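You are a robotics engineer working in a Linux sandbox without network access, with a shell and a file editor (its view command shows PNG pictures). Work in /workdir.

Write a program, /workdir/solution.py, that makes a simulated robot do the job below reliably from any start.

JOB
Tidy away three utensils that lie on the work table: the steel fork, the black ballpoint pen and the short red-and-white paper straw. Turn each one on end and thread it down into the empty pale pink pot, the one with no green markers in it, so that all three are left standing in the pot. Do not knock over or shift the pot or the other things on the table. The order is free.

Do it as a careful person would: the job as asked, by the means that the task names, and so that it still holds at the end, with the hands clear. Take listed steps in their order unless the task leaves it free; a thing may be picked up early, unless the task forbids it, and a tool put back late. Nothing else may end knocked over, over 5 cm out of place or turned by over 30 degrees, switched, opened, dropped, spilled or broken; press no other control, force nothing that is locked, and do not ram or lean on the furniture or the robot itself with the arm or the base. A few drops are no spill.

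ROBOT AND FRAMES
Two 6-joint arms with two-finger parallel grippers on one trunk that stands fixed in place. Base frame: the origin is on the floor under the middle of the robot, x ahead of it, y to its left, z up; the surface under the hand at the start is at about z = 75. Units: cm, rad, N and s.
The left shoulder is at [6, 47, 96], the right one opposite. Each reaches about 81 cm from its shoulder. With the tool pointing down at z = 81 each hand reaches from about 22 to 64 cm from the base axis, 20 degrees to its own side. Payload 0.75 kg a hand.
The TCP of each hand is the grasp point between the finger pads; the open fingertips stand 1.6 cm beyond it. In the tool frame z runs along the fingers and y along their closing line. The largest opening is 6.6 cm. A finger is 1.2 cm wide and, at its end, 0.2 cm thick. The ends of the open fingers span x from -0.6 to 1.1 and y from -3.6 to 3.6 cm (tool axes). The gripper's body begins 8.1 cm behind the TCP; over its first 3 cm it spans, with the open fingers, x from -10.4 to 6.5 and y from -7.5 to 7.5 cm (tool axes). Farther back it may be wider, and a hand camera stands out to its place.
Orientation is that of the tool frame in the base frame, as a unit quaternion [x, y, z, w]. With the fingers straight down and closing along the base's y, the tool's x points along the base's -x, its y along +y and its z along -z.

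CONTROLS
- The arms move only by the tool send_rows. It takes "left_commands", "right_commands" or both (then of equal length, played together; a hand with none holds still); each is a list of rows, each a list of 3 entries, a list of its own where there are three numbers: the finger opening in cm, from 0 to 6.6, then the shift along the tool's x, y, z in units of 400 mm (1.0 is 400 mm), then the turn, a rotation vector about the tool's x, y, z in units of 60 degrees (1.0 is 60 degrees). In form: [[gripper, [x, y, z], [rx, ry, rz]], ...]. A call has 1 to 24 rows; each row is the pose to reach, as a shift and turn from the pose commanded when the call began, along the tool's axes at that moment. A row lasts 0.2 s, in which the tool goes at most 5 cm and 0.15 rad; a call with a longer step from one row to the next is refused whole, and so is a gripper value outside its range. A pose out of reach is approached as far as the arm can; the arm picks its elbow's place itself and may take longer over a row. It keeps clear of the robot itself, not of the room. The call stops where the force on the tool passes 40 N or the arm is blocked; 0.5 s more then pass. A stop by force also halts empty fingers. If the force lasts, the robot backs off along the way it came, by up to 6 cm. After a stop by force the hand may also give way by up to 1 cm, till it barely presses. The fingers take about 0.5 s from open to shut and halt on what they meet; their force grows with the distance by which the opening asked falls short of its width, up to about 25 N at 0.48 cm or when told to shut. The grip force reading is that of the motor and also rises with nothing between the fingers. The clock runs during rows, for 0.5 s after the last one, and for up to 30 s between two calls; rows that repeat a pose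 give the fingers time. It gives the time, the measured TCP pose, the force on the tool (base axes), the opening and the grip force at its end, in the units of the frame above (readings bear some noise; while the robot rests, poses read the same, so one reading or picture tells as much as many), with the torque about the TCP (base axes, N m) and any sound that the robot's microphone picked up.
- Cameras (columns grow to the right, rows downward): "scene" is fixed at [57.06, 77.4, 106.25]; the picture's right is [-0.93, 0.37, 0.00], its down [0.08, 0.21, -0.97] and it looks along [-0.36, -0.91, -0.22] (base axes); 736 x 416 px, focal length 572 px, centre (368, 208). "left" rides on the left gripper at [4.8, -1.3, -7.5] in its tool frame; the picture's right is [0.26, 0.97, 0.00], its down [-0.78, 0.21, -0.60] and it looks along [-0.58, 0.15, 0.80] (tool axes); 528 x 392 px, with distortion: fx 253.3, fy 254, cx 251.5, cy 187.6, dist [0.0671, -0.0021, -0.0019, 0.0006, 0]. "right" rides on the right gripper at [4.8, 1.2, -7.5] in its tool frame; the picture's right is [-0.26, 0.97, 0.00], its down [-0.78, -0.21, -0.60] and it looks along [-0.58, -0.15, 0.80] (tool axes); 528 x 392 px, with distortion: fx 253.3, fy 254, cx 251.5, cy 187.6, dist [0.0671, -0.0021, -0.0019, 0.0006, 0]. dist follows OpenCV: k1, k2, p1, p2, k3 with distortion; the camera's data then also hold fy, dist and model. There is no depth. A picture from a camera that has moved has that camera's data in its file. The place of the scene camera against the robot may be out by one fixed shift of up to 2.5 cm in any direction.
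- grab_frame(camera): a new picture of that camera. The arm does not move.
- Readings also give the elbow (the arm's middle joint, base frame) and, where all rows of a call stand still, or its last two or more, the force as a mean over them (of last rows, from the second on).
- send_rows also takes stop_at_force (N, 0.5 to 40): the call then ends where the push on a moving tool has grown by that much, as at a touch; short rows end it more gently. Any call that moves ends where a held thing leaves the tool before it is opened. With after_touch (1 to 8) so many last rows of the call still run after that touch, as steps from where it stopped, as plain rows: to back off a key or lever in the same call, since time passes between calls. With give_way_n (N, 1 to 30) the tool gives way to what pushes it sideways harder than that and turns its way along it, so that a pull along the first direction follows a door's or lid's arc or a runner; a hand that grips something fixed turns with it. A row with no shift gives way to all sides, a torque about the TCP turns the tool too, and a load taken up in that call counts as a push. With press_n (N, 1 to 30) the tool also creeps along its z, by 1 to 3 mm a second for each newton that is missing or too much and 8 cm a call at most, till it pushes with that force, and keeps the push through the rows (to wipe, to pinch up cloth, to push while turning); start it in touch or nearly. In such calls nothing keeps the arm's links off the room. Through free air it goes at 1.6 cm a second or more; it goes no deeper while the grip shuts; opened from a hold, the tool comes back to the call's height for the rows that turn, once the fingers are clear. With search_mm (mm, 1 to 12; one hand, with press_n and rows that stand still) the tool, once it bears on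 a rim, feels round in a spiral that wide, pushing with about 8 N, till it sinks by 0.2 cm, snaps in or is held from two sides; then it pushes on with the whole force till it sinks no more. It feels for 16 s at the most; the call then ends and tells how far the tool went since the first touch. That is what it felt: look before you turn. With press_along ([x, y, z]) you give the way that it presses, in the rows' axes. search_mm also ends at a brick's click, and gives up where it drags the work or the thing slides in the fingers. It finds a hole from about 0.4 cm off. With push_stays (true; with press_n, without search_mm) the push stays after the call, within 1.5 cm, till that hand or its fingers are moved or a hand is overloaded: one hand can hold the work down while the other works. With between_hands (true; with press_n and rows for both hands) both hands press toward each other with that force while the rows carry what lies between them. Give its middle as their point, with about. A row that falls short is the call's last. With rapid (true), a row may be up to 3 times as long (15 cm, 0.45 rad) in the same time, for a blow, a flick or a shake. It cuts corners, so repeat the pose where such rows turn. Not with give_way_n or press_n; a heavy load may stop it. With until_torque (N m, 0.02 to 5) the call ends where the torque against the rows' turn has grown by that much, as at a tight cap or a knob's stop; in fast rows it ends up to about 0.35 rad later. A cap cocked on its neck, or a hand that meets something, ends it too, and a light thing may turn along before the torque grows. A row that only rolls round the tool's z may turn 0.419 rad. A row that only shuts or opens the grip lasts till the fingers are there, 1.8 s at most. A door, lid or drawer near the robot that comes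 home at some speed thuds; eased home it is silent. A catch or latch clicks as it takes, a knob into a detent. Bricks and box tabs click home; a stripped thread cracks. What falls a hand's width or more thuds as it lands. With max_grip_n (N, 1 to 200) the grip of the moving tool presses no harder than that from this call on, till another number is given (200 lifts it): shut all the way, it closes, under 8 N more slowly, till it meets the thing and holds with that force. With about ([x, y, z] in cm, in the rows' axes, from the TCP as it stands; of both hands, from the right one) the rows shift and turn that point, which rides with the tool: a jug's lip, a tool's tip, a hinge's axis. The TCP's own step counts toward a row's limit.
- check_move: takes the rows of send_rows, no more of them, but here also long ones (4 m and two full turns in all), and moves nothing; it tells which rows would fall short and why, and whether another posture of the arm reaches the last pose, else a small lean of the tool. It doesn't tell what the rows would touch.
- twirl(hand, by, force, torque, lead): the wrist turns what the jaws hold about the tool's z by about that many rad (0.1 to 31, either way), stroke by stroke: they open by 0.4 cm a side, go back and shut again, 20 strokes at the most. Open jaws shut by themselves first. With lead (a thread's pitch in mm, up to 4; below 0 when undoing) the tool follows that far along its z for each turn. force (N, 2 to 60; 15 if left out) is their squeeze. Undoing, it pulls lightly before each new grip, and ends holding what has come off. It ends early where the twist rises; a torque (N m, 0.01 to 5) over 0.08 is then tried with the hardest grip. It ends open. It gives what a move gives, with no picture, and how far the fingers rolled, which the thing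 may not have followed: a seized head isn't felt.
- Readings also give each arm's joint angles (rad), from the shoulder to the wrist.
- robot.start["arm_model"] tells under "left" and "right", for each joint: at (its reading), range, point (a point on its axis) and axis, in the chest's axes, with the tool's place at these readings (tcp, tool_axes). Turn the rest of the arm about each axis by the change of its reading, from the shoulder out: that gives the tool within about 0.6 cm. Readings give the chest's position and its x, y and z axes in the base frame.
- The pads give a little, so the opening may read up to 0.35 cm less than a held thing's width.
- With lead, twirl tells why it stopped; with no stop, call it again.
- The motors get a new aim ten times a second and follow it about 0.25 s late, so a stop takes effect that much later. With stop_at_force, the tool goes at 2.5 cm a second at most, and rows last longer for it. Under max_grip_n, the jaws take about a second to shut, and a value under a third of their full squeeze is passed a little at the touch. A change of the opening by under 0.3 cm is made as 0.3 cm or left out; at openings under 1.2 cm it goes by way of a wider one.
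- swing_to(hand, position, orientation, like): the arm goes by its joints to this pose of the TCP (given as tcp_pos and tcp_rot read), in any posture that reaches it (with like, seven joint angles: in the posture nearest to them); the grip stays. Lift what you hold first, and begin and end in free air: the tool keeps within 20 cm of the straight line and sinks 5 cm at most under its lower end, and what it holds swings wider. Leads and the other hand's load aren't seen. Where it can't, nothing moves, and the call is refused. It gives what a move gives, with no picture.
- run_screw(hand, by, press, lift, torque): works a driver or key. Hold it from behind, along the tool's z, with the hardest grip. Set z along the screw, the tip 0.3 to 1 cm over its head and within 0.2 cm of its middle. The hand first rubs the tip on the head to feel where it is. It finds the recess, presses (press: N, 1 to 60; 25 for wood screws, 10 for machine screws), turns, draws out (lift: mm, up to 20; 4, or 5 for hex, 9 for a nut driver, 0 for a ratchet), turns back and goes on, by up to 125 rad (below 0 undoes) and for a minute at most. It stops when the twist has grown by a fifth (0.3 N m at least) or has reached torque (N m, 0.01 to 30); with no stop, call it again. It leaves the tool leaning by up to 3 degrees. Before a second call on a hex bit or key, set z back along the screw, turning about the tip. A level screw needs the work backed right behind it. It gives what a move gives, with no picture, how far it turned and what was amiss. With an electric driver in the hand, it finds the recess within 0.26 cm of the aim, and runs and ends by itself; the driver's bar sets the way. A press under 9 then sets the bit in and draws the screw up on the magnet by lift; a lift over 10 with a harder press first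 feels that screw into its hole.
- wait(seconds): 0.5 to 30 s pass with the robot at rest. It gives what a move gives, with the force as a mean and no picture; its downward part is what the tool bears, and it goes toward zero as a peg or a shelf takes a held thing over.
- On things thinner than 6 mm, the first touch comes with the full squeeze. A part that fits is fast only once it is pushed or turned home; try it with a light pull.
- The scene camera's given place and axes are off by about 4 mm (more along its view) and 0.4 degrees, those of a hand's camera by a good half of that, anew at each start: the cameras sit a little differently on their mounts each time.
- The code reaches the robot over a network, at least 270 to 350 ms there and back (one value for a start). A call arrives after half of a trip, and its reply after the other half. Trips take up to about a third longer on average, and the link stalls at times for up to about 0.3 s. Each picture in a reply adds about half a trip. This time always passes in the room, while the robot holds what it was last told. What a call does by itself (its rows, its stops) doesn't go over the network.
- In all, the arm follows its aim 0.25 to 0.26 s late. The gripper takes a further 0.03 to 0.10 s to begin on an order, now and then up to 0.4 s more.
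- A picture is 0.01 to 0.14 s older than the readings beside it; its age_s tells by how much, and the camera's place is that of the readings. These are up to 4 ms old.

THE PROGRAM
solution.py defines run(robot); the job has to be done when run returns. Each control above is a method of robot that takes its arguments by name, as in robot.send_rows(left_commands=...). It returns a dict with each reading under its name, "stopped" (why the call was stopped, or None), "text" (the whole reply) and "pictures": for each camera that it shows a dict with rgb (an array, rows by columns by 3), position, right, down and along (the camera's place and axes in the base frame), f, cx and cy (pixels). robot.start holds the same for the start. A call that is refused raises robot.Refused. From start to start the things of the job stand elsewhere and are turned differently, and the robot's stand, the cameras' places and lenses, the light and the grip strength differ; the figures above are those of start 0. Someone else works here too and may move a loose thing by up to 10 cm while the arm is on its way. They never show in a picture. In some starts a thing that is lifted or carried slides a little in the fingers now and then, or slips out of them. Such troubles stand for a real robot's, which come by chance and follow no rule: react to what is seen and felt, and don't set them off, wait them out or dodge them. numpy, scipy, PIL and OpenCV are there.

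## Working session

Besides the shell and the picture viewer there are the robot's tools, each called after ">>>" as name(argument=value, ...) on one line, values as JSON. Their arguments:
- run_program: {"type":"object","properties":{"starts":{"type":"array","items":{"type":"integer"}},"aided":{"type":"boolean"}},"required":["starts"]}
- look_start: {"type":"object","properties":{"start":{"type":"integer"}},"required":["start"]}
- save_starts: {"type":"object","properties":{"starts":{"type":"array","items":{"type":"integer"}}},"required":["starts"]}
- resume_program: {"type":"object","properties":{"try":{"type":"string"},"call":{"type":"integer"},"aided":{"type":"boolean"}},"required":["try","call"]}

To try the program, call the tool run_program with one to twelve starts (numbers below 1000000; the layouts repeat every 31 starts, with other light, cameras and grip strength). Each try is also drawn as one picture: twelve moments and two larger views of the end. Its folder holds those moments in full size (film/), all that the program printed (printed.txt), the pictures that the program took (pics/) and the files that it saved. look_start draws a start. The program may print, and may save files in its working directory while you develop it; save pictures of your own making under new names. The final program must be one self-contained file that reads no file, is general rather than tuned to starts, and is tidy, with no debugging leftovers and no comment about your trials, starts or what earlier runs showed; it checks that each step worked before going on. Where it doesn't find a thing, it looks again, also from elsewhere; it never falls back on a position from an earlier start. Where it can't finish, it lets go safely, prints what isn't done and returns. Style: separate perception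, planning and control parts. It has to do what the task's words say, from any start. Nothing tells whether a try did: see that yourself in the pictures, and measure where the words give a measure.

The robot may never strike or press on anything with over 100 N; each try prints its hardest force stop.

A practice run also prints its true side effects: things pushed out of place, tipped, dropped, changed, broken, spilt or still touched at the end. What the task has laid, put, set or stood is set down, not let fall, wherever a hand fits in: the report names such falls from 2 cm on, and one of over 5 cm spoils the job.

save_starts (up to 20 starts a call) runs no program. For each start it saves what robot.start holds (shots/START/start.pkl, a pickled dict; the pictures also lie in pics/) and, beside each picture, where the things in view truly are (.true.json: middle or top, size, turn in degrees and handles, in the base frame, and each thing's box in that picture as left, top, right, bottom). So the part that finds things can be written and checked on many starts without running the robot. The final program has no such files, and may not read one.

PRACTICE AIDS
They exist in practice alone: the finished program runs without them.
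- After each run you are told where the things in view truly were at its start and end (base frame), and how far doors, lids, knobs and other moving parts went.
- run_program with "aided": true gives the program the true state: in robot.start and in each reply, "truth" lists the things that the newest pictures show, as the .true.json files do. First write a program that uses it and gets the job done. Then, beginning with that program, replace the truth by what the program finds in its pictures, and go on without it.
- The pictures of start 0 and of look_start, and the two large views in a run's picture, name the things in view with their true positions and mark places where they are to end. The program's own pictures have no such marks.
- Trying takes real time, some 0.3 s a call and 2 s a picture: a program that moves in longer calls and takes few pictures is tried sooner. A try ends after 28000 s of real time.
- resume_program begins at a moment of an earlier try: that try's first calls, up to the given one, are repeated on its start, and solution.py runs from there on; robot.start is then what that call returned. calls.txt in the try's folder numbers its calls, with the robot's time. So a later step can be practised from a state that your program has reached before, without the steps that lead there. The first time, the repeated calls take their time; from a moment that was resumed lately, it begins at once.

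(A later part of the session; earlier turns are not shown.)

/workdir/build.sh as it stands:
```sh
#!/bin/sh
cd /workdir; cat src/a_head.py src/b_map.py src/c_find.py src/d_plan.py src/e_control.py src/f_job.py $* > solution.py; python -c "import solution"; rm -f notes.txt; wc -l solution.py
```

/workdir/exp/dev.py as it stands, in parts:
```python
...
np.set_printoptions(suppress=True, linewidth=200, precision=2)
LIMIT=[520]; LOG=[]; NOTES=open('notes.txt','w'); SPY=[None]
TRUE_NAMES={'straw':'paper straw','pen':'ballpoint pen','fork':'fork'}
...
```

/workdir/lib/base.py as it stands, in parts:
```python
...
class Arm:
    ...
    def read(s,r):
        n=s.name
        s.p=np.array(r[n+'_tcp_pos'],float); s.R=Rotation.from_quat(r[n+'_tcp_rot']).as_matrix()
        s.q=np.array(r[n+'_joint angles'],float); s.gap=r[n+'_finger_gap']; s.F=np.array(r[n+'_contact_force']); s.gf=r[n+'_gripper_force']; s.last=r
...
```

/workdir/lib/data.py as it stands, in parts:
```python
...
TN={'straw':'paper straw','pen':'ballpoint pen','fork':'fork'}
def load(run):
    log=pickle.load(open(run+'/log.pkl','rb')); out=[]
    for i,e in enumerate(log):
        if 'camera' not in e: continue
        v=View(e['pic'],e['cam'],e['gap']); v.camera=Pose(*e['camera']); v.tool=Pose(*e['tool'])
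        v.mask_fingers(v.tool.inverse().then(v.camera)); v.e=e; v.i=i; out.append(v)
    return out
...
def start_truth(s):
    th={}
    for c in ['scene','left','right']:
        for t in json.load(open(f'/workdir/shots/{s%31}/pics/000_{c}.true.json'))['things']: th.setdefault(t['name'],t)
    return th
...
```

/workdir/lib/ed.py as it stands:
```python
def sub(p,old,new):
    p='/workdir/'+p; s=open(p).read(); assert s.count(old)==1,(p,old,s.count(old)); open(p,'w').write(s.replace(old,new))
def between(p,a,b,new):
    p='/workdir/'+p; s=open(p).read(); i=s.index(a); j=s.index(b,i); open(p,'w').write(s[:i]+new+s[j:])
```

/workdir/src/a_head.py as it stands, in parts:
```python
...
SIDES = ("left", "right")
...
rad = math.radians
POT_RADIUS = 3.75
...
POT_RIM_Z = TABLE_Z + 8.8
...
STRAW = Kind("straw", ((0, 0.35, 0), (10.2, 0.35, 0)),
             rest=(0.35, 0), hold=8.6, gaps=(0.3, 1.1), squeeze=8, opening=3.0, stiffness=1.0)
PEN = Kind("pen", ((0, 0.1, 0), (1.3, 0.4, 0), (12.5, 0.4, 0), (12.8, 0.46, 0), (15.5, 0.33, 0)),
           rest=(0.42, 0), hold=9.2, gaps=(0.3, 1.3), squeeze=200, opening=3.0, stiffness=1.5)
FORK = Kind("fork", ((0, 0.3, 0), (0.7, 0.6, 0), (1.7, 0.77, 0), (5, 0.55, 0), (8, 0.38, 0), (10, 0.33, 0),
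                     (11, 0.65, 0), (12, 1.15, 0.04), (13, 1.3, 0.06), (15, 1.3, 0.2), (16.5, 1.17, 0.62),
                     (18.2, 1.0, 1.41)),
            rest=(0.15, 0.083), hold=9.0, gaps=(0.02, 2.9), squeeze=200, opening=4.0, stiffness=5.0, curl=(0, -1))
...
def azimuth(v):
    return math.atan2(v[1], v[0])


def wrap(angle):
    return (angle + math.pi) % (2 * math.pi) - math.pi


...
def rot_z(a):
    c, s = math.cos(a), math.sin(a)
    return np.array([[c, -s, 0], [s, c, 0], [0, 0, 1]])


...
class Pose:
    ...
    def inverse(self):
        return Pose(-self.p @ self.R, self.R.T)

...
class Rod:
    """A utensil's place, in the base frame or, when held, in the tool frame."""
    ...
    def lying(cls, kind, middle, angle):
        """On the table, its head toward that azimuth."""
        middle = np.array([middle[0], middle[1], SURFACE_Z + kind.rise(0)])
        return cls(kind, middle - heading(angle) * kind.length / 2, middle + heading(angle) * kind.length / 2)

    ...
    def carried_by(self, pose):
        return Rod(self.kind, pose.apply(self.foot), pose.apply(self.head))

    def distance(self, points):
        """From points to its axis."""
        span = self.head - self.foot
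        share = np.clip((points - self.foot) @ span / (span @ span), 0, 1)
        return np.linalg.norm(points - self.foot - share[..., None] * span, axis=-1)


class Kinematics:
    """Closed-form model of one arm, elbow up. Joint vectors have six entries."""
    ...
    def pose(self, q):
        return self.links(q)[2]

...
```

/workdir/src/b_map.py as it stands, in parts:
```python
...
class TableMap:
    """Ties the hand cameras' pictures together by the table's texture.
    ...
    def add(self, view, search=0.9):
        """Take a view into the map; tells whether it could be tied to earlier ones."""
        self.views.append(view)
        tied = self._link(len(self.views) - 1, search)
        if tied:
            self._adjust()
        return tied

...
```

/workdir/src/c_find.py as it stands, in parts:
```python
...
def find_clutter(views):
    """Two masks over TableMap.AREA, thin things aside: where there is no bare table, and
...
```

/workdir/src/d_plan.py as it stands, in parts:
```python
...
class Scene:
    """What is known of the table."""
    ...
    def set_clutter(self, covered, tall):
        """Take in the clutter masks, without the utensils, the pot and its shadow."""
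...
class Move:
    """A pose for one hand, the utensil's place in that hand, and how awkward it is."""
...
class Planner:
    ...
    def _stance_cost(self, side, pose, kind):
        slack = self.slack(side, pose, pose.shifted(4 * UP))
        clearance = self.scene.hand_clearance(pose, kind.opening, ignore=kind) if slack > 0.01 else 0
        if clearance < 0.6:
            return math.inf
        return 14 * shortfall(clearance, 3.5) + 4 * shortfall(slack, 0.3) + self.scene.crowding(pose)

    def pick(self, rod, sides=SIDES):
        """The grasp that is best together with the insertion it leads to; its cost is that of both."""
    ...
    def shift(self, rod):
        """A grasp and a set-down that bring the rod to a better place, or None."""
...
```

View /workdir/v/a.png

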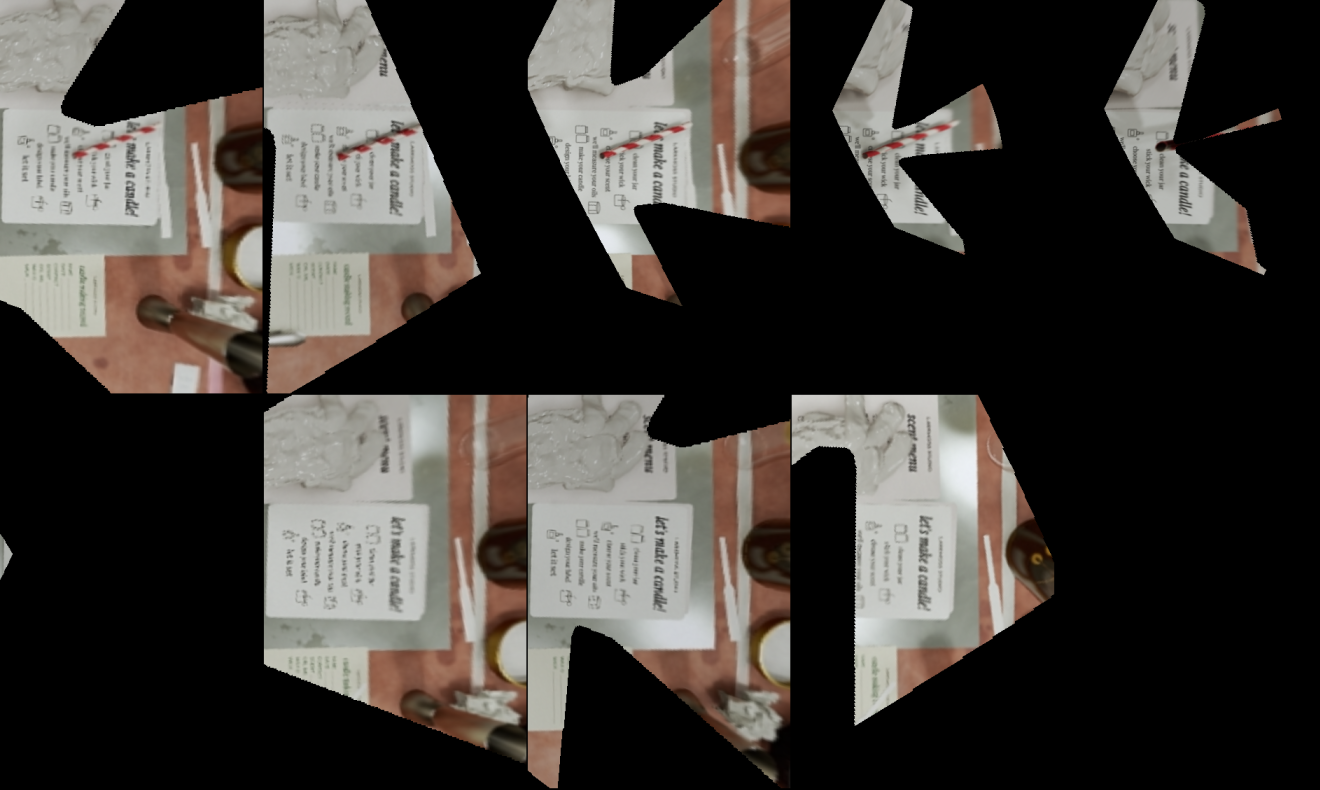

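```bash
cd /workdir && cat lib/plan2.py; cat > /tmp/a.py <<'E'
exec(open('/workdir/lib/data.py').read())
exec(open('/workdir/src/d_plan.py').read())
seen=set()
runs=sorted(glob.glob('/workdir/runs/02[67]_*')+glob.glob('/workdir/runs/01[48]_*'),reverse=True)
todo=[]
for run in runs:
    s=int(run.split('start')[1])%31
    if s not in seen: seen.add(s); todo.append((s,run))
for s,run in sorted(todo)[int(sys.argv[1])::2]:
    start=pickle.load(open(run+'/start.pkl','rb'))
    arms={k:Kinematics(start,k) for k in SIDES}; table=TableMap(start,arms)
    views=load(run)[:14]; th=start_truth(s)
    pot=np.array(th['pen pot']['centre'],float); pot[2]=POT_RIM_Z
    scene=Scene(pot=pot)
    for k in (STRAW,PEN,FORK):
        t=th[TN[k.name]]; scene.lying[k]=Rod.lying(k,t['centre'],rad(t['yaw'])+math.pi)
    scene.set_clutter(*find_clutter(views)); pl=Planner(table,scene)
    rod=scene.lying[STRAW]; out=[]
    ALL=np.radians([0,-10,10,-20,20,-30,30,-40,40])
    for n in (1,3,9):
        SKEWS=ALL[:n]; g=pl.pick(rod)
        out.append('-' if g is None else '%s%3.0f/%3.0f %.1f'%(g.side[0],math.degrees(math.asin(-g.pose.R[2,0])),math.degrees(wrap(2*(azimuth(g.cargo.carried_by(g.pose).footward)-azimuth(rod.footward)))/2),g.cost))
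    sh=pl.shift(rod)
    f=th['fork']; R=rot_z(-rad(f['yaw']))[:2,:2]; ends=[R@(p[:2]-f['centre'][:2])+[45.1,-8.5] for p in (rod.foot,rod.head)]
    print(s,' | '.join(out),'| shift',sh and '%.1f'%sh[0].cost,'far end',max(ends,key=lambda e:e[0]),flush=True)
E
export OMP_NUM_THREADS=1; (python /tmp/a.py 0 > /tmp/o0 & python /tmp/a.py 1 > /tmp/o1; wait); sort -n /tmp/o0 /tmp/o1
```

```text
exec(open('/workdir/lib/data.py').read()); exec(open('/workdir/src/d_plan.py').read())
NAMES={'paper straw':STRAW,'ballpoint pen':PEN,'fork':FORK}
def rod_of(t,k):
    c=np.array(t['centre'],float); u=heading(rad(t['yaw'])); c[2]=t['foot_top_z'][0]+k.rise(0)
    return Rod(k,c+u*k.length/2,c-u*k.length/2)
def tall(th,pose):
    pts=pose.apply(np.vstack([BODY,finger_points(4.0)])); d=(99,'')
    for n,(p,r,h) in talls(th).items(): d=min(d,(np.hypot(np.maximum(np.hypot(*(pts[:,:2]-p).T)-r,0),np.maximum(pts[:,2]-h,0)).min(),n[:2]))
    return d
ims=[]
for run in sys.argv[1:]:
    s=int(run.split('start')[1]); run='/workdir/runs/'+run
    st=pickle.load(open(run+'/start.pkl','rb')); th=start_truth(s); V=load(run)[:14]
    arms={x:Kinematics(st,x) for x in SIDES}; table=TableMap(st,arms)
    sc=Scene(np.r_[th['pen pot']['centre'][:2],POT_RIM_Z],{k:rod_of(th[n],k) for n,k in NAMES.items()}); P=Planner(table,sc); cov,tl=find_clutter(V); sc.set_clutter(cov,tl); out='%2d'%(s%31)
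    im=np.dstack([cov*90]*3).astype(np.uint8); im[sc.elbow_room==0]=(200,0,0); ims.append(cv2.resize(im,None,fx=2,fy=2,interpolation=cv2.INTER_NEAREST))
    for k in (STRAW,PEN,FORK):
        t=time.time(); g,down=P.fetch(sc.lying[k])
        if down:
            new=g.cargo.carried_by(down).on_table(); out+=' | SHIFT %s %.1f to %s az%.0f cl%.1f T%.0f%s %.0fs'%(g.side[0],g.cost,new.middle[:2].round(),math.degrees(azimuth(new.footward)),sc.hand_clearance(g.pose,k.opening,k),*tall(th,down),time.time()-t); sc.lying[k]=new; g=P.pick(new)
        rod=sc.lying.pop(k); i=P.insertion(g.side,g.cargo); h=azimuth(i.pose.R[:,2])
        out+=' | %s a%2.0f c%4.1f T%2.0f%s'%(g.side[0],math.degrees(math.asin(-g.pose.R[2,0])),g.cost,*min(tall(th,g.pose),tall(th,i.pose)))
        foot=sc.pot-(POT_BORE-k.radius)*heading(h); foot[2]=POT_FLOOR_Z+0.3; rim=sc.pot+(POT_BORE-k.radius)*heading(h)
        sc.standing[k]=Rod(k,foot,foot+k.length*unit(rim-foot))
    print(out)
save('a.png',ims,10)
0 l 40/ -0 3.6 | l 40/-10 2.8 | l 40/-10 2.8 | shift 14.8 far end [58.9  11.39]
1 l 35/  0 3.7 | l 35/  0 3.7 | l 35/  0 3.7 | shift 15.5 far end [63.07  6.77]
2 l 35/  0 3.5 | l 35/  0 3.5 | l 35/  0 3.5 | shift 12.9 far end [61.9  17.21]
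3 l 25/  0 4.6 | l 25/  0 4.6 | l 25/  0 4.6 | shift 12.6 far end [58.42 13.45]
5 l 15/  0 10.3 | l 15/-10 10.1 | l 15/-10 10.1 | shift 13.6 far end [60.83 12.42]
6 l 35/  0 3.0 | l 35/ 10 2.8 | l 35/ 10 2.8 | shift 13.6 far end [56.64  5.43]
7 l 30/  0 4.1 | l 30/  0 4.1 | l 30/  0 4.1 | shift 17.7 far end [66.15  5.67]
8 r 35/  0 7.5 | r 35/  0 7.5 | r 35/  0 7.5 | shift None far end [62.11 13.69]
9 l 35/  0 4.3 | l 35/  0 4.3 | l 35/  0 4.3 | shift 14.8 far end [65.84  8.43]
10 r 35/  0 5.1 | r 35/ 10 5.1 | r 35/ 10 5.1 | shift 13.3 far end [63.26  6.58]
11 l 30/  0 4.2 | l 30/  0 4.2 | l 30/  0 4.2 | shift 13.7 far end [54.33  7.63]
12 l 30/ -0 4.3 | l 30/ -0 4.3 | l 30/ -0 4.3 | shift 16.2 far end [63.68  8.47]
14 l 35/  0 4.6 | l 35/  0 4.6 | l 35/  0 4.6 | shift 15.9 far end [62.53  8.22]
15 l 30/  0 5.6 | l 30/-10 5.0 | l 30/-10 5.0 | shift 16.5 far end [62.63 16.08]
16 l 35/  0 4.2 | l 35/  0 4.2 | l 35/  0 4.2 | shift 15.0 far end [64.73  9.49]
17 r 30/  0 4.6 | r 30/  0 4.6 | r 30/  0 4.6 | shift 13.1 far end [60.25  8.63]
18 l 35/ -0 4.3 | l 35/ -0 4.3 | l 35/ -0 4.3 | shift 17.0 far end [62.81  5.59]
19 l 35/  0 3.6 | l 35/  0 3.6 | l 35/  0 3.6 | shift 15.1 far end [63.79 11.83]
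20 l 10/ -0 21.2 | l 20/-10 15.0 | l 20/-10 15.0 | shift 15.2 far end [59.92  8.71]
21 l 35/  0 5.4 | l 35/-10 5.1 | l 35/-10 5.1 | shift 18.2 far end [67.06 16.13]
22 l 30/  0 4.1 | l 30/  0 4.1 | l 30/  0 4.1 | shift 19.4 far end [65.98  8.37]
23 l 35/  0 4.3 | l 35/  0 4.3 | l 35/  0 4.3 | shift 14.6 far end [66.19 13.94]
24 l 35/  0 4.4 | l 35/  0 4.4 | l 35/  0 4.4 | shift 17.0 far end [64.9   8.47]
25 r 35/  0 6.3 | r 35/  0 6.3 | r 35/  0 6.3 | shift None far end [61.14 13.77]
26 l 35/  0 4.4 | l 35/  0 4.4 | l 35/  0 4.4 | shift 14.1 far end [63.48 14.89]
27 l 30/  0 4.1 | l 30/  0 4.1 | l 30/  0 4.1 | shift 15.1 far end [53.77 17.39]
28 l 35/  0 5.3 | l 35/ 10 4.9 | l 35/ 10 4.9 | shift 14.2 far end [55.39 15.28]
29 l 35/ -0 4.0 | l 35/ -0 4.0 | l 35/ -0 4.0 | shift 15.1 far end [63.18 15.06]
30 r 20/  0 19.2 | r 20/  0 19.2 | r 10/ 20 17.8 | shift 14.9 far end [61.12 14.84]
```

```bash
cd /workdir && cat > /tmp/ed4.py <<'E'
exec(open('/workdir/lib/ed.py').read())
between('src/d_plan.py','''        pot = np.r_[self.scene.pot[:2], rod.foot[2]]''','''        return Move(side, pose, cargo.carried_by(pose.inverse()), cost)''','''        cost = self._stance_cost(side, pose, kind)
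        if skew:                                    # the swinging rod may brush something, or shove the pot
            pot = np.r_[self.scene.pot[:2], rod.foot[2]]
            shove = max(0, min(rod.distance(pot), POT_RADIUS + 2) - cargo.distance(pot))
            cost += 1.5 + kind.stiffness * ((skew / rad(15)) ** 2 + 4 * shove)
''')
E
python /tmp/ed4.py; ./build.sh exp/dev.py; python -c "print([(s,s%31) for s in (145,176,207,125,126,128,129,130,131,132)])"
```

```text
1864 solution.py
[(145, 21), (176, 21), (207, 21), (125, 1), (126, 2), (128, 4), (129, 5), (130, 6), (131, 7), (132, 8)]
```

>>> run_program(starts=[145,176,207,125,126,128,129,130,131,132], aided=true)

```text
start 145: the program ran to its end; ended at 368 s after 170 calls; force stops 0; side effects: none; picture: runs/028_start145/film.png
truly, at the start (base frame, cm): fork middle [45.1, -8.5, 75.8], turned 0.0 degrees; pot top [27.5, 6.8, 75.7], turned -180.0 degrees; ballpoint pen middle [32.8, 21.5, 75.4], turned 20.0 degrees; paper straw middle [62.3, 14.3, 75.6], turned -159.0 degrees; pen pot middle [27.5, 6.8, 79.4], turned -180.0 degrees; used glove middle [54.1, 24.8, 76.4]; record card middle [54.8, -3.6, 75.1], turned -88.0 degrees; scent menu middle [57.0, 24.7, 75.1], turned -88.0 degrees; metal sheet middle [58.3, 17.4, 75.0], turned -89.0 degrees; ink pad middle [51.0, 52.5, 75.8], turned -90.0 degrees; instruction card middle [58.5, 11.3, 75.2], turned -90.0 degrees; scent menu middle [59.0, 12.0, 75.1], turned -91.0 degrees; jigger middle [67.3, -5.3, 79.3], turned -90.0 degrees; spray button middle [67.5, -29.4, 85.4], slid to -0.0 (shut 0.0, open 0.4); mixing glass middle [74.1, 24.6, 83.2], turned -90.0 degrees; spray head middle [67.5, -29.4, 80.1], turned -50.0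 degrees
truly, at the end (base frame, cm): fork middle [29.7, 5.3, 83.0], turned 152.0 degrees; pot top [27.5, 6.8, 75.7], turned -180.0 degrees; ballpoint pen middle [29.5, 7.3, 82.5], turned -26.0 degrees; paper straw middle [29.6, 6.1, 80.8], turned -9.0 degrees; rubber stamp middle [44.5, 63.5, 78.9], turned -90.0 degrees; ink pad middle [51.0, 52.5, 75.8], turned -90.0 degrees; dial middle [47.0, 72.5, 79.8], turned to 0.0 degrees (shut 0.0, open 355.0)
truly, parts that move: spray button slides from 0 (shut) to 4 (open) mm: -0 at the start, -0 to -0 on the way, -0 at the end; dial turns from 0 (shut) to 355 (open) degrees: 0 at the start, 0 to 0 on the way, 0 at the end
fork: the right arm was stopped: stopped in row 5 (right hand): the held thing left the tool; the commanded pose is now the measured one
All three stand in the pot.

start 176: the program ran to its end; ended at 268 s after 128 calls; force stops 0; side effects: none; picture: runs/028_start176/film.png
truly, at the start (base frame, cm): fork middle [45.1, -8.5, 75.8], turned 0.0 degrees; pot top [27.5, 6.8, 75.7], turned -180.0 degrees; ballpoint pen middle [32.8, 21.5, 75.4], turned 20.0 degrees; paper straw middle [62.3, 14.3, 75.6], turned -159.0 degrees; pen pot middle [27.5, 6.8, 79.4], turned -180.0 degrees; used glove middle [54.1, 24.8, 76.4]; scent menu middle [57.0, 24.7, 75.1], turned -88.0 degrees; record card middle [54.8, -3.6, 75.1], turned -88.0 degrees; metal sheet middle [58.3, 17.4, 75.0], turned -89.0 degrees; instruction card middle [58.5, 11.3, 75.2], turned -90.0 degrees; scent menu middle [59.0, 12.0, 75.1], turned -91.0 degrees; ink pad middle [51.0, 52.5, 75.8], turned -90.0 degrees
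truly, at the end (base frame, cm): fork middle [28.6, 9.2, 83.0], turned -132.0 degrees; pot top [27.5, 6.8, 75.7], turned -180.0 degrees; ballpoint pen middle [29.4, 7.1, 82.4], turned -22.0 degrees; paper straw middle [28.6, 6.2, 80.5], turned -15.0 degrees; rubber stamp middle [44.5, 63.5, 78.9], turned -90.0 degrees; ink pad middle [51.0, 52.5, 75.8], turned -90.0 degrees; dial middle [47.0, 72.5, 79.8], turned to 0.0 degrees (shut 0.0, open 355.0); kitchen timer middle [47.0, 72.5, 76.7], turned -90.0 degrees
truly, parts that move: dial turns from 0 (shut) to 355 (open) degrees: 0 at the start, 0 to 0 on the way, 0 at the end; spray button slides from 0 (shut) to 4 (open) mm: -0 at the start, -0 to -0 on the way, -0 at the end
All three stand in the pot.

start 207: the program ran to its end; ended at 276 s after 134 calls; force stops 0; side effects: none; picture: runs/028_start207/film.png
truly, at the start (base frame, cm): fork middle [45.1, -8.5, 75.8], turned 0.0 degrees; pot top [27.5, 6.8, 75.7], turned -180.0 degrees; ballpoint pen middle [32.8, 21.5, 75.4], turned 20.0 degrees; paper straw middle [62.3, 14.3, 75.6], turned -159.0 degrees; used glove middle [54.1, 24.8, 76.4]; scent menu middle [57.0, 24.7, 75.1], turned -88.0 degrees; metal sheet middle [58.3, 17.4, 75.0], turned -89.0 degrees; pen pot middle [27.5, 6.8, 79.4], turned -180.0 degrees; scent menu middle [59.0, 12.0, 75.1], turned -91.0 degrees; instruction card middle [58.5, 11.3, 75.2], turned -90.0 degrees; ink pad middle [51.0, 52.5, 75.8], turned -90.0 degrees; mixing glass middle [74.1, 24.6, 83.2], turned -90.0 degrees; scent strip middle [68.2, 9.1, 75.2], turned 95.0 degrees; record card middle [54.8, -3.6, 75.1], turned -88.0 degrees; wick middle [77.0, 12.1, 81.8], turned -90.0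 degrees; putty lump middle [74.4, 42.2, 75.9], turned 16.0 degrees
truly, at the end (base frame, cm): fork middle [29.0, 8.9, 83.0], turned -135.0 degrees; pot top [27.5, 6.8, 75.7], turned -179.0 degrees; ballpoint pen middle [27.7, 8.9, 82.5], turned 44.0 degrees; paper straw middle [28.1, 7.9, 80.3], turned 2.0 degrees; rubber stamp middle [44.5, 63.5, 78.9], turned -90.0 degrees; ink pad middle [51.0, 52.5, 75.8], turned -90.0 degrees; dial middle [47.0, 72.5, 79.8], turned to 0.0 degrees (shut 0.0, open 355.0); kitchen timer middle [47.0, 72.5, 76.7], turned -90.0 degrees
truly, parts that move: dial turns from 0 (shut) to 355 (open) degrees: 0 at the start, 0 to 0 on the way, 0 at the end; spray button slides from 0 (shut) to 4 (open) mm: -0 at the start, -0 to -0 on the way, -0 at the end
All three stand in the pot.

start 125: the program ran to its end; ended at 278 s after 128 calls; force stops 0; side effects: none; picture: runs/028_start125/film.png
truly, at the start (base frame, cm): fork middle [45.1, -3.5, 75.8], turned 0.0 degrees; pot top [34.0, 10.4, 75.7], turned 180.0 degrees; ballpoint pen middle [30.9, 38.4, 75.4], turned -63.0 degrees; paper straw middle [58.0, 12.3, 75.6], turned 174.0 degrees; used glove middle [54.1, 29.8, 76.4]; scent menu middle [57.0, 29.7, 75.1], turned -88.0 degrees; pen pot middle [34.0, 10.4, 79.4], turned 180.0 degrees; ink pad middle [51.0, 57.5, 75.8], turned -90.0 degrees; metal sheet middle [58.3, 22.4, 75.0], turned -89.0 degrees; scent menu middle [59.0, 17.0, 75.1], turned -91.0 degrees; instruction card middle [58.5, 16.3, 75.2], turned -90.0 degrees; mixing glass middle [74.1, 29.6, 83.2], turned -90.0 degrees; rubber stamp middle [44.5, 68.5, 78.9], turned -90.0 degrees; putty lump middle [73.5, 49.4, 75.8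], turned -34.0 degrees; putty lump middle [74.5, 47.2, 75.9], turned 16.0 degrees; record card middle [54.8, 1.4, 75.1], turned -88.0 degrees
truly, at the end (base frame, cm): fork middle [35.9, 10.7, 83.4], turned -163.0 degrees; pot top [34.0, 10.4, 75.7], turned 180.0 degrees; ballpoint pen middle [35.6, 11.0, 82.3], turned 5.0 degrees; paper straw middle [34.6, 9.9, 80.2], turned 9.0 degrees; rubber stamp middle [44.5, 68.5, 78.9], turned -90.0 degrees; ink pad middle [51.0, 57.5, 75.8], turned -90.0 degrees; dial middle [47.0, 77.5, 79.8], turned to 0.0 degrees (shut 0.0, open 355.0); metal sheet middle [57.9, -58.8, 75.1], turned -93.0 degrees; used glove middle [54.1, 29.7, 76.4]; kitchen timer middle [47.0, 77.5, 76.7], turned -90.0 degrees
truly, parts that move: dial turns from 0 (shut) to 355 (open) degrees: 0 at the start, 0 to 0 on the way, 0 at the end; spray button slides from 0 (shut) to 4 (open) mm: -0 at the start, -0 to -0 on the way, -0 at the end
All three stand in the pot.

start 126: the program ran to its end; ended at 280 s after 134 calls; force stops 0; side effects: none; picture: runs/028_start126/film.png
truly, at the start (base frame, cm): fork middle [45.1, -8.5, 75.8], turned 0.0 degrees; pot top [27.0, 16.5, 75.7], turned 3.0 degrees; ballpoint pen middle [34.1, 39.7, 75.4], turned -61.0 degrees; paper straw middle [57.0, 15.8, 75.6], turned 16.0 degrees; pen pot middle [27.0, 16.5, 79.4], turned 3.0 degrees; used glove middle [54.1, 24.8, 76.4]; ink pad middle [51.0, 52.5, 75.8], turned -90.0 degrees; record card middle [54.8, -3.6, 75.1], turned -88.0 degrees; scent menu middle [57.0, 24.7, 75.1], turned -88.0 degrees; metal sheet middle [58.3, 17.4, 75.0], turned -89.0 degrees; rubber stamp middle [44.5, 63.5, 78.9], turned -90.0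 degrees; instruction card middle [58.5, 11.3, 75.2], turned -90.0 degrees; scent menu middle [59.0, 12.0, 75.1], turned -91.0 degrees; jigger middle [67.3, -5.2, 79.3], turned -90.0 degrees
truly, at the end (base frame, cm): fork middle [26.4, 19.0, 82.9], turned -87.0 degrees; pot top [27.0, 16.5, 75.7], turned 3.0 degrees; ballpoint pen middle [28.7, 16.3, 82.3], turned -31.0 degrees; paper straw middle [27.9, 16.2, 80.4], turned 135.0 degrees; rubber stamp middle [44.5, 63.5, 78.9], turned -90.0 degrees; ink pad middle [51.0, 52.5, 75.8], turned -90.0 degrees; dial middle [47.0, 72.5, 79.8], turned to 0.0 degrees (shut 0.0, open 355.0); pen pot middle [27.0, 16.5, 79.4], turned 3.0 degrees; gift card middle [56.0, 64.5, 75.0], turned -86.0 degrees; candle jar middle [63.9, -55.1, 79.8], turned -20.0 degrees; metal sheet middle [57.9, -63.8, 75.1], turned -93.0 degrees
truly, parts that move: dial turns from 0 (shut) to 355 (open) degrees: 0 at the start, 0 to 0 on the way, 0 at the end; spray button slides from 0 (shut) to 4 (open) mm: -0 at the start, -0 to -0 on the way, -0 at the end
All three stand in the pot.

start 128: the program ran to its end; ended at 285 s after 133 calls; force stops 0; side effects: none; picture: runs/028_start128/film.png
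truly, at the start (base frame, cm): fork middle [45.1, -8.5, 75.8], turned 0.0 degrees; pot top [28.4, 0.6, 75.7], turned 109.0 degrees; ballpoint pen middle [35.6, 34.3, 75.4], turned 178.0 degrees; paper straw middle [60.4, 12.4, 75.6], turned 64.0 degrees; pen pot middle [28.4, 0.6, 79.4], turned 109.0 degrees; record card middle [54.8, -3.6, 75.1], turned -88.0 degrees; used glove middle [54.1, 24.8, 76.4]; scent menu middle [57.0, 24.7, 75.1], turned -88.0 degrees; instruction card middle [58.5, 11.3, 75.2], turned -90.0 degrees; scent menu middle [59.0, 12.0, 75.1], turned -91.0 degrees; jigger middle [67.3, -5.3, 79.3], turned -90.0 degrees; metal sheet middle [58.3, 17.4, 75.0], turned -89.0 degrees; ink pad middle [51.0, 52.5, 75.8], turned -90.0 degrees; spray button middle [67.5, -29.4, 85.4], slid to -0.0 (shut 0.0, open 0.4); scent strip middle [68.2, 9.1, 75.2], turned 95.0 degrees; spray head middle [67.5, -29.4, 80.1], turned -50.0 degrees
truly, at the end (base frame, cm): fork middle [30.6, 2.0, 83.0], turned -160.0 degrees; pot top [28.4, 0.6, 75.7], turned 109.0 degrees; ballpoint pen middle [30.5, 0.6, 82.5], turned 143.0 degrees; paper straw middle [29.2, -1.3, 80.5], turned 9.0 degrees
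truly, parts that move: spray button slides from 0 (shut) to 4 (open) mm: -0 at the start, -0 to -0 on the way, -0 at the end; dial turns from 0 (shut) to 355 (open) degrees: 0 at the start, 0 to 0 on the way, 0 at the end
All three stand in the pot.

start 129: the program ran to its end; ended at 312 s after 149 calls; force stops 1, the hardest at 43 N; side effects: none; picture: runs/028_start129/film.png
truly, at the start (base frame, cm): fork middle [45.1, -3.5, 75.8], turned 0.0 degrees; pot top [37.9, 14.2, 75.7], turned 69.0 degrees; ballpoint pen middle [35.0, 41.1, 75.4], turned 9.0 degrees; paper straw middle [55.9, 16.1, 75.6], turned -165.0 degrees; pen pot middle [37.9, 14.2, 79.4], turned 69.0 degrees; ink pad middle [51.0, 57.5, 75.8], turned -90.0 degrees; used glove middle [54.1, 29.8, 76.4]; scent menu middle [57.0, 29.7, 75.1], turned -88.0 degrees; rubber stamp middle [44.5, 68.5, 78.9], turned -90.0 degrees; metal sheet middle [58.3, 22.4, 75.0], turned -89.0 degrees; record card middle [54.8, 1.4, 75.1], turned -88.0 degrees; scent menu middle [59.0, 17.0, 75.1], turned -91.0 degrees; instruction card middle [58.5, 16.3, 75.2], turned -90.0 degrees; gift card middle [56.0, 69.5, 75.0], turned -86.0 degrees; dial middle [47.0, 77.5, 79.8], turned to 0.0 degrees (shut 0.0, open 355.0); mixing glass middle [74.1, 29.6, 83.2], turned -90.0 degrees
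truly, at the end (base frame, cm): fork middle [39.9, 14.0, 83.4], turned 159.0 degrees; pot top [37.9, 14.2, 75.7], turned 69.0 degrees; ballpoint pen middle [39.3, 13.0, 82.3], turned 162.0 degrees; paper straw middle [39.0, 13.5, 80.4], turned 9.0 degrees; rubber stamp middle [44.5, 68.5, 78.9], turned -90.0 degrees; ink pad middle [51.0, 57.5, 75.8], turned -90.0 degrees; dial middle [47.0, 77.5, 79.8], turned to 0.0 degrees (shut 0.0, open 355.0); metal sheet middle [57.9, -58.8, 75.1], turned -93.0 degrees; kitchen timer middle [47.0, 77.5, 76.7], turned -90.0 degrees; used glove middle [54.5, 29.0, 76.4]
truly, parts that move: dial turns from 0 (shut) to 355 (open) degrees: 0 at the start, 0 to 0 on the way, 0 at the end; spray button slides from 0 (shut) to 4 (open) mm: -0 at the start, -0 to -0 on the way, -0 at the end
pen: the left arm was stopped: stopped in row 2 (left hand): the force on the tool passed its limit at 43 N (the readings are from after the stop); the commanded pose is now the measured one
All three stand in the pot.

start 130: the program ran to its end; ended at 312 s after 143 calls; force stops 0; side effects: none; picture: runs/028_start130/film.png
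truly, at the start (base frame, cm): fork middle [45.1, -18.5, 75.8], turned 0.0 degrees; pot top [24.7, -3.8, 75.7], turned -131.0 degrees; ballpoint pen middle [26.8, 10.2, 75.4], turned 145.0 degrees; paper straw middle [53.1, -0.9, 75.6], turned -46.0 degrees; record card middle [54.8, -13.6, 75.1], turned -88.0 degrees; pen pot middle [24.7, -3.8, 79.4], turned -131.0 degrees; jigger middle [67.3, -15.3, 79.3], turned -90.0 degrees; spray button middle [67.5, -39.4, 85.4], slid to -0.0 (shut 0.0, open 0.4); spray head middle [67.5, -39.4, 80.1], turned -50.0 degrees; used glove middle [54.1, 14.8, 76.4]; instruction card middle [58.5, 1.3, 75.2], turned -90.0 degrees; wipe sachet middle [70.9, -23.3, 75.1], turned 172.0 degrees; spray bottle middle [67.5, -39.4, 79.0], turned -50.0 degrees; scent menu middle [59.0, 2.0, 75.1], turned -91.0 degrees; scent menu middle [57.0, 14.7, 75.1], turned -88.0 degrees; crumpled tissue middle [74.0, -15.3, 76.3]
truly, at the end (base frame, cm): fork middle [27.3, -3.5, 83.0], turned 171.0 degrees; pot top [24.7, -3.8, 75.7], turned -131.0 degrees; ballpoint pen middle [25.9, -5.2, 82.4], turned 108.0 degrees; paper straw middle [26.5, -4.1, 80.7], turned 159.0 degrees
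truly, parts that move: spray button slides from 0 (shut) to 4 (open) mm: -0 at the start, -0 to -0 on the way, -0 at the end; dial turns from 0 (shut) to 355 (open) degrees: 0 at the start, 0 to 0 on the way, 0 at the end; kitchen scale tare button slides from 0 (shut) to 2 (open) mm: -0 at the start, -0 to -0 on the way, -0 at the end
All three stand in the pot.

start 131: the program ran to its end; ended at 260 s after 125 calls; force stops 0; side effects: none; picture: runs/028_start131/film.png
truly, at the start (base frame, cm): fork middle [45.1, -3.5, 75.8], turned 0.0 degrees; pot top [35.6, 18.8, 75.7], turned -18.0 degrees; ballpoint pen middle [22.7, 29.8, 75.4], turned -125.0 degrees; paper straw middle [63.3, 14.9, 75.6], turned 124.0 degrees; pen pot middle [35.6, 18.8, 79.4], turned -18.0 degrees; used glove middle [54.1, 29.8, 76.4]; record card middle [54.8, 1.4, 75.1], turned -88.0 degrees; scent menu middle [57.0, 29.7, 75.1], turned -88.0 degrees; metal sheet middle [58.3, 22.4, 75.0], turned -89.0 degrees; instruction card middle [58.5, 16.3, 75.2], turned -90.0 degrees; scent menu middle [59.0, 17.0, 75.1], turned -91.0 degrees; ink pad middle [51.0, 57.5, 75.8], turned -90.0 degrees; jigger middle [67.3, -0.3, 79.3], turned -90.0 degrees
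truly, at the end (base frame, cm): fork middle [38.2, 18.5, 83.0], turned 166.0 degrees; pot top [35.6, 18.8, 75.7], turned -18.0 degrees; ballpoint pen middle [36.9, 17.4, 82.4], turned 165.0 degrees; paper straw middle [35.9, 16.7, 80.7], turned -42.0 degrees; rubber stamp middle [44.5, 68.5, 78.9], turned -90.0 degrees; ink pad middle [51.0, 57.5, 75.8], turned -90.0 degrees; pen pot middle [35.6, 18.8, 79.4], turned -18.0 degrees; dial middle [47.0, 77.5, 79.8], turned to 0.0 degrees (shut 0.0, open 355.0); metal sheet middle [57.9, -58.8, 75.1], turned -93.0 degrees; kitchen timer middle [47.0, 77.5, 76.7], turned -90.0 degrees; used glove middle [54.4, 29.8, 76.4]
truly, parts that move: dial turns from 0 (shut) to 355 (open) degrees: 0 at the start, 0 to 0 on the way, 0 at the end; spray button slides from 0 (shut) to 4 (open) mm: -0 at the start, -0 to -0 on the way, -0 at the end
All three stand in the pot.

start 132: the program ran to its end; ended at 305 s after 140 calls; force stops 0; side effects: none; picture: runs/028_start132/film.png
truly, at the start (base frame, cm): fork middle [45.1, -13.5, 75.8], turned 0.0 degrees; pot top [24.3, 2.6, 75.7], turned 100.0 degrees; ballpoint pen middle [37.0, 16.1, 75.4], turned 41.0 degrees; paper straw middle [58.7, 4.9, 75.6], turned 48.0 degrees; pen pot middle [24.3, 2.6, 79.4], turned 100.0 degrees; used glove middle [54.1, 19.8, 76.4]; scent menu middle [57.0, 19.7, 75.1], turned -88.0 degrees; metal sheet middle [58.3, 12.4, 75.0], turned -89.0 degrees; instruction card middle [58.5, 6.3, 75.2], turned -90.0 degrees; scent menu middle [59.0, 7.0, 75.1], turned -91.0 degrees; record card middle [54.8, -8.6, 75.1], turned -88.0 degrees; ink pad middle [51.0, 47.5, 75.8], turned -90.0 degrees; mixing glass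 middle [74.1, 19.6, 83.2], turned -90.0 degrees; scent strip middle [68.2, 4.1, 75.2], turned 95.0 degrees
truly, at the end (base frame, cm): fork middle [23.1, 4.8, 83.0], turned -73.0 degrees; pot top [24.3, 2.6, 75.7], turned 100.0 degrees; ballpoint pen middle [25.8, 3.5, 82.3], turned 8.0 degrees; paper straw middle [25.6, 2.4, 80.5], turned -173.0 degrees; ink pad middle [51.0, 47.5, 75.8], turned -90.0 degrees
truly, parts that move: dial turns from 0 (shut) to 355 (open) degrees: 0 at the start, 0 to 0 on the way, 0 at the end; kitchen scale tare button slides from 0 (shut) to 2 (open) mm: -0 at the start, -0 to -0 on the way, -0 at the end; spray button slides from 0 (shut) to 4 (open) mm: -0 at the start, -0 to -0 on the way, -0 at the end
All three stand in the pot.
```

```bash
cd /workdir && grep -n -B4 -A3 "STOPPED" runs/028_start129/notes.txt | cut -c1-220; grep -h "touch" runs/02[678]_*/notes.txt | python -c "
import sys,re,numpy as np
F=[np.linalg.norm(eval(re.search(r'F (\[.*?\])',l)[1])) for l in sys.stdin]; print(len(F),np.percentile(F,[5,50,90,99,100]))"; grep -h "force on the tool" runs/01[4-9]*/notes.txt runs/02*/notes.txt | wc -l;  grep -B1 "force on the tool" runs/01[4-9]*/notes.txt runs/02*/notes.txt | grep -v "^--" | cut -c6-150 | sed 's/notes.txt//; s/the force on the tool passed its limit//' | cut -c1-110
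```

```text
21- 68   standing straw 1.03 [38.52 14.01 80.19] ([38.9, 14.1, 80.4], 1.0, 62, [75.7, 85.0])
22- 70   lying pen [0.96 0.96 0.73] [34.61 41.19] [35.0, 41.1, 75.4]
23- 70 grasp pen  left lean 30 cost 4.2
24- 73   presence 0.92
25: 83 send_rows STOPPED stopped in row 2 (left hand): the force on the tool passed its limit at 43 N (the readings are from after the stop); the commanded pose is now the measured one
26- 87   lying pen [0.97 0.96 0.74] [34.64 41.2 ] [35.0, 41.1, 75.4]
27- 87 grasp pen  left lean 30 cost 4.2
28- 91   presence 0.94
111 [ 3.98569249 10.10049504 18.98894415 29.41720174 31.81980515]
19
015_start79/-118 lay [ 30.01 -63.2   76.89]
015_start79/:121 send_rows STOPPED stopped in row 6 (right hand):  at 40 N (the readings are from 
015_start79/-156   touch [-0.02 -0.06 -0.16 -0.17 -0.14 -0.1  -0.09 -0.   -0.01 -0.01] back [-0.02 -0.01 -0.  
015_start79/:157 send_rows STOPPED stopped in row 1 (right hand):  at 40 N (the readings are from 
015_start79/-180   touch [-0.2  -0.21 -0.11 -0.17 -0.15 -0.08 -0.15 -0.01 -0.   -0.01] back [-0.01 -0.02 -0.  
015_start79/:181 send_rows STOPPED stopped in row 1 (right hand):  at 48 N (the readings are from 
015_start79/-214   touch [-0.18 -0.2  -0.15 -0.14 -0.18 -0.12 -0.01 -0.01 -0.01] back [-0.03 -0.02  0.01] miss
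015_start79/:215 send_rows STOPPED stopped in row 1 (right hand):  at 40 N (the readings are from 
020_start63/-353 grasp fork right lean 35 cost 0.0
020_start63/:368 send_rows STOPPED stopped in row 2 (right hand):  at 40 N (the readings are from 
020_start75/- 88   touch [-0.17 -0.1  -0.14 -0.19 -0.14 -0.01  0.   -0.  ] back [ 0.01  0.01 -0.01] F [-1.3, 2
020_start75/: 89 send_rows STOPPED stopped in row 1 (right hand):  at 40 N (the readings are from 
020_start75/-384    carry gap 0.83 true-pred(tool) [-0.1   0.67  0.  ] tilt 1 pred 4 foot z 78.1 pred 78.3
020_start75/:386 send_rows STOPPED stopped in row 3 (right hand):  at 56 N (the readings are from 
021_start63/-103 lay [ 36.04 -20.68  76.9 ]
021_start63/:108 send_rows STOPPED stopped in row 4 (left hand):  at 40 N (the readings are from a
021_start63/-154 lay [ 33.97 -20.74  76.9 ]
021_start63/:159 send_rows STOPPED stopped in row 3 (left hand):  at 40 N (the readings are from a
021_start69/-266 send_rows STOPPED stopped in row 12 (right hand): the arm was blocked (hand on something outs
021_start69/:268 send_rows STOPPED stopped in row 5 (right hand):  at 58 N (the readings are from 
021_start69/-408 grasp fork right lean 25 cost 20.6
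021_start69/:430 send_rows STOPPED stopped in row 12 (right hand):  at 48 N (the readings are from
021_start71/-221 grasp fork right lean 35 cost 2.4
021_start71/:267 send_rows STOPPED stopped in row 4 (right hand):  at 40 N (the readings are from 
023_start98/- 99   presence 0.87
023_start98/:110 send_rows STOPPED stopped in row 2 (left hand):  at 49 N (the readings are from a
023_start99/- 86 MOVED pen pot [24.7, -3.8, 79.4] [25.0, -2.9, 79.4]
023_start99/: 86 send_rows STOPPED stopped in row 2 (right hand):  at 40 N (the readings are from 
024_start101/-188   lying edge [] None [25.9, 1.9, 83.7]
024_start101/:189 send_rows STOPPED stopped in row 19 (left hand):  at 40 N (the readings are from
024_start101/-225   pot [0.84 0.44 0.4 ] [23.48  3.04] [24.3, 2.6, 79.4]
024_start101/:226 send_rows STOPPED stopped in row 4 (left hand):  at 40 N (the readings are from 
025_start101/-236   standing fork 0.47 [23.29  5.91 84.02] ([25.5, 3.0, 84.0], 0.0, 0, [83.2, 84.8])
025_start101/:246 send_rows STOPPED stopped in row 1 (left hand):  at 40 N (the readings are from 
026_start110/-115   touch [-0.15 -0.17 -0.16 -0.25 -0.02  0.   -0.01] back [0.02 0.01 0.01] F [-0.3, -1.7, 13.
026_start110/:116 send_rows STOPPED stopped in row 1 (right hand):  at 40 N (the readings are from
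028_start129/- 73   presence 0.92
028_start129/: 83 send_rows STOPPED stopped in row 2 (left hand):  at 43 N (the readings are from 
```

```bash
cd /workdir && python - <<'E'
import glob,re,numpy as np
for f in sorted(glob.glob('runs/01[1-9]*/notes.txt')+glob.glob('runs/02*/notes.txt')):
    L=open(f).read().split('\n')
    for i,l in enumerate(L):
        m=re.search(r'MOVED ([a-z ]+) (\[.*?\]) (\[.*?\])',l)
        if m:
            d=np.linalg.norm(np.subtract(eval(m[2]),eval(m[3])))
            prev=next(x for x in L[i-1::-1] if 'MOVED' not in x)
            if d>1.5 and ('grasp' in prev or m[1] not in('fork','paper straw','ballpoint pen')): print(f[5:-10],l.split()[0],m[1],'%.1f'%d,'|',prev[:40])
E
```

```text
011_start62 11 scent strip 4.6 | Traceback (most recent call last):
  File "<stdin>", line 8, in <module>
StopIteration
```

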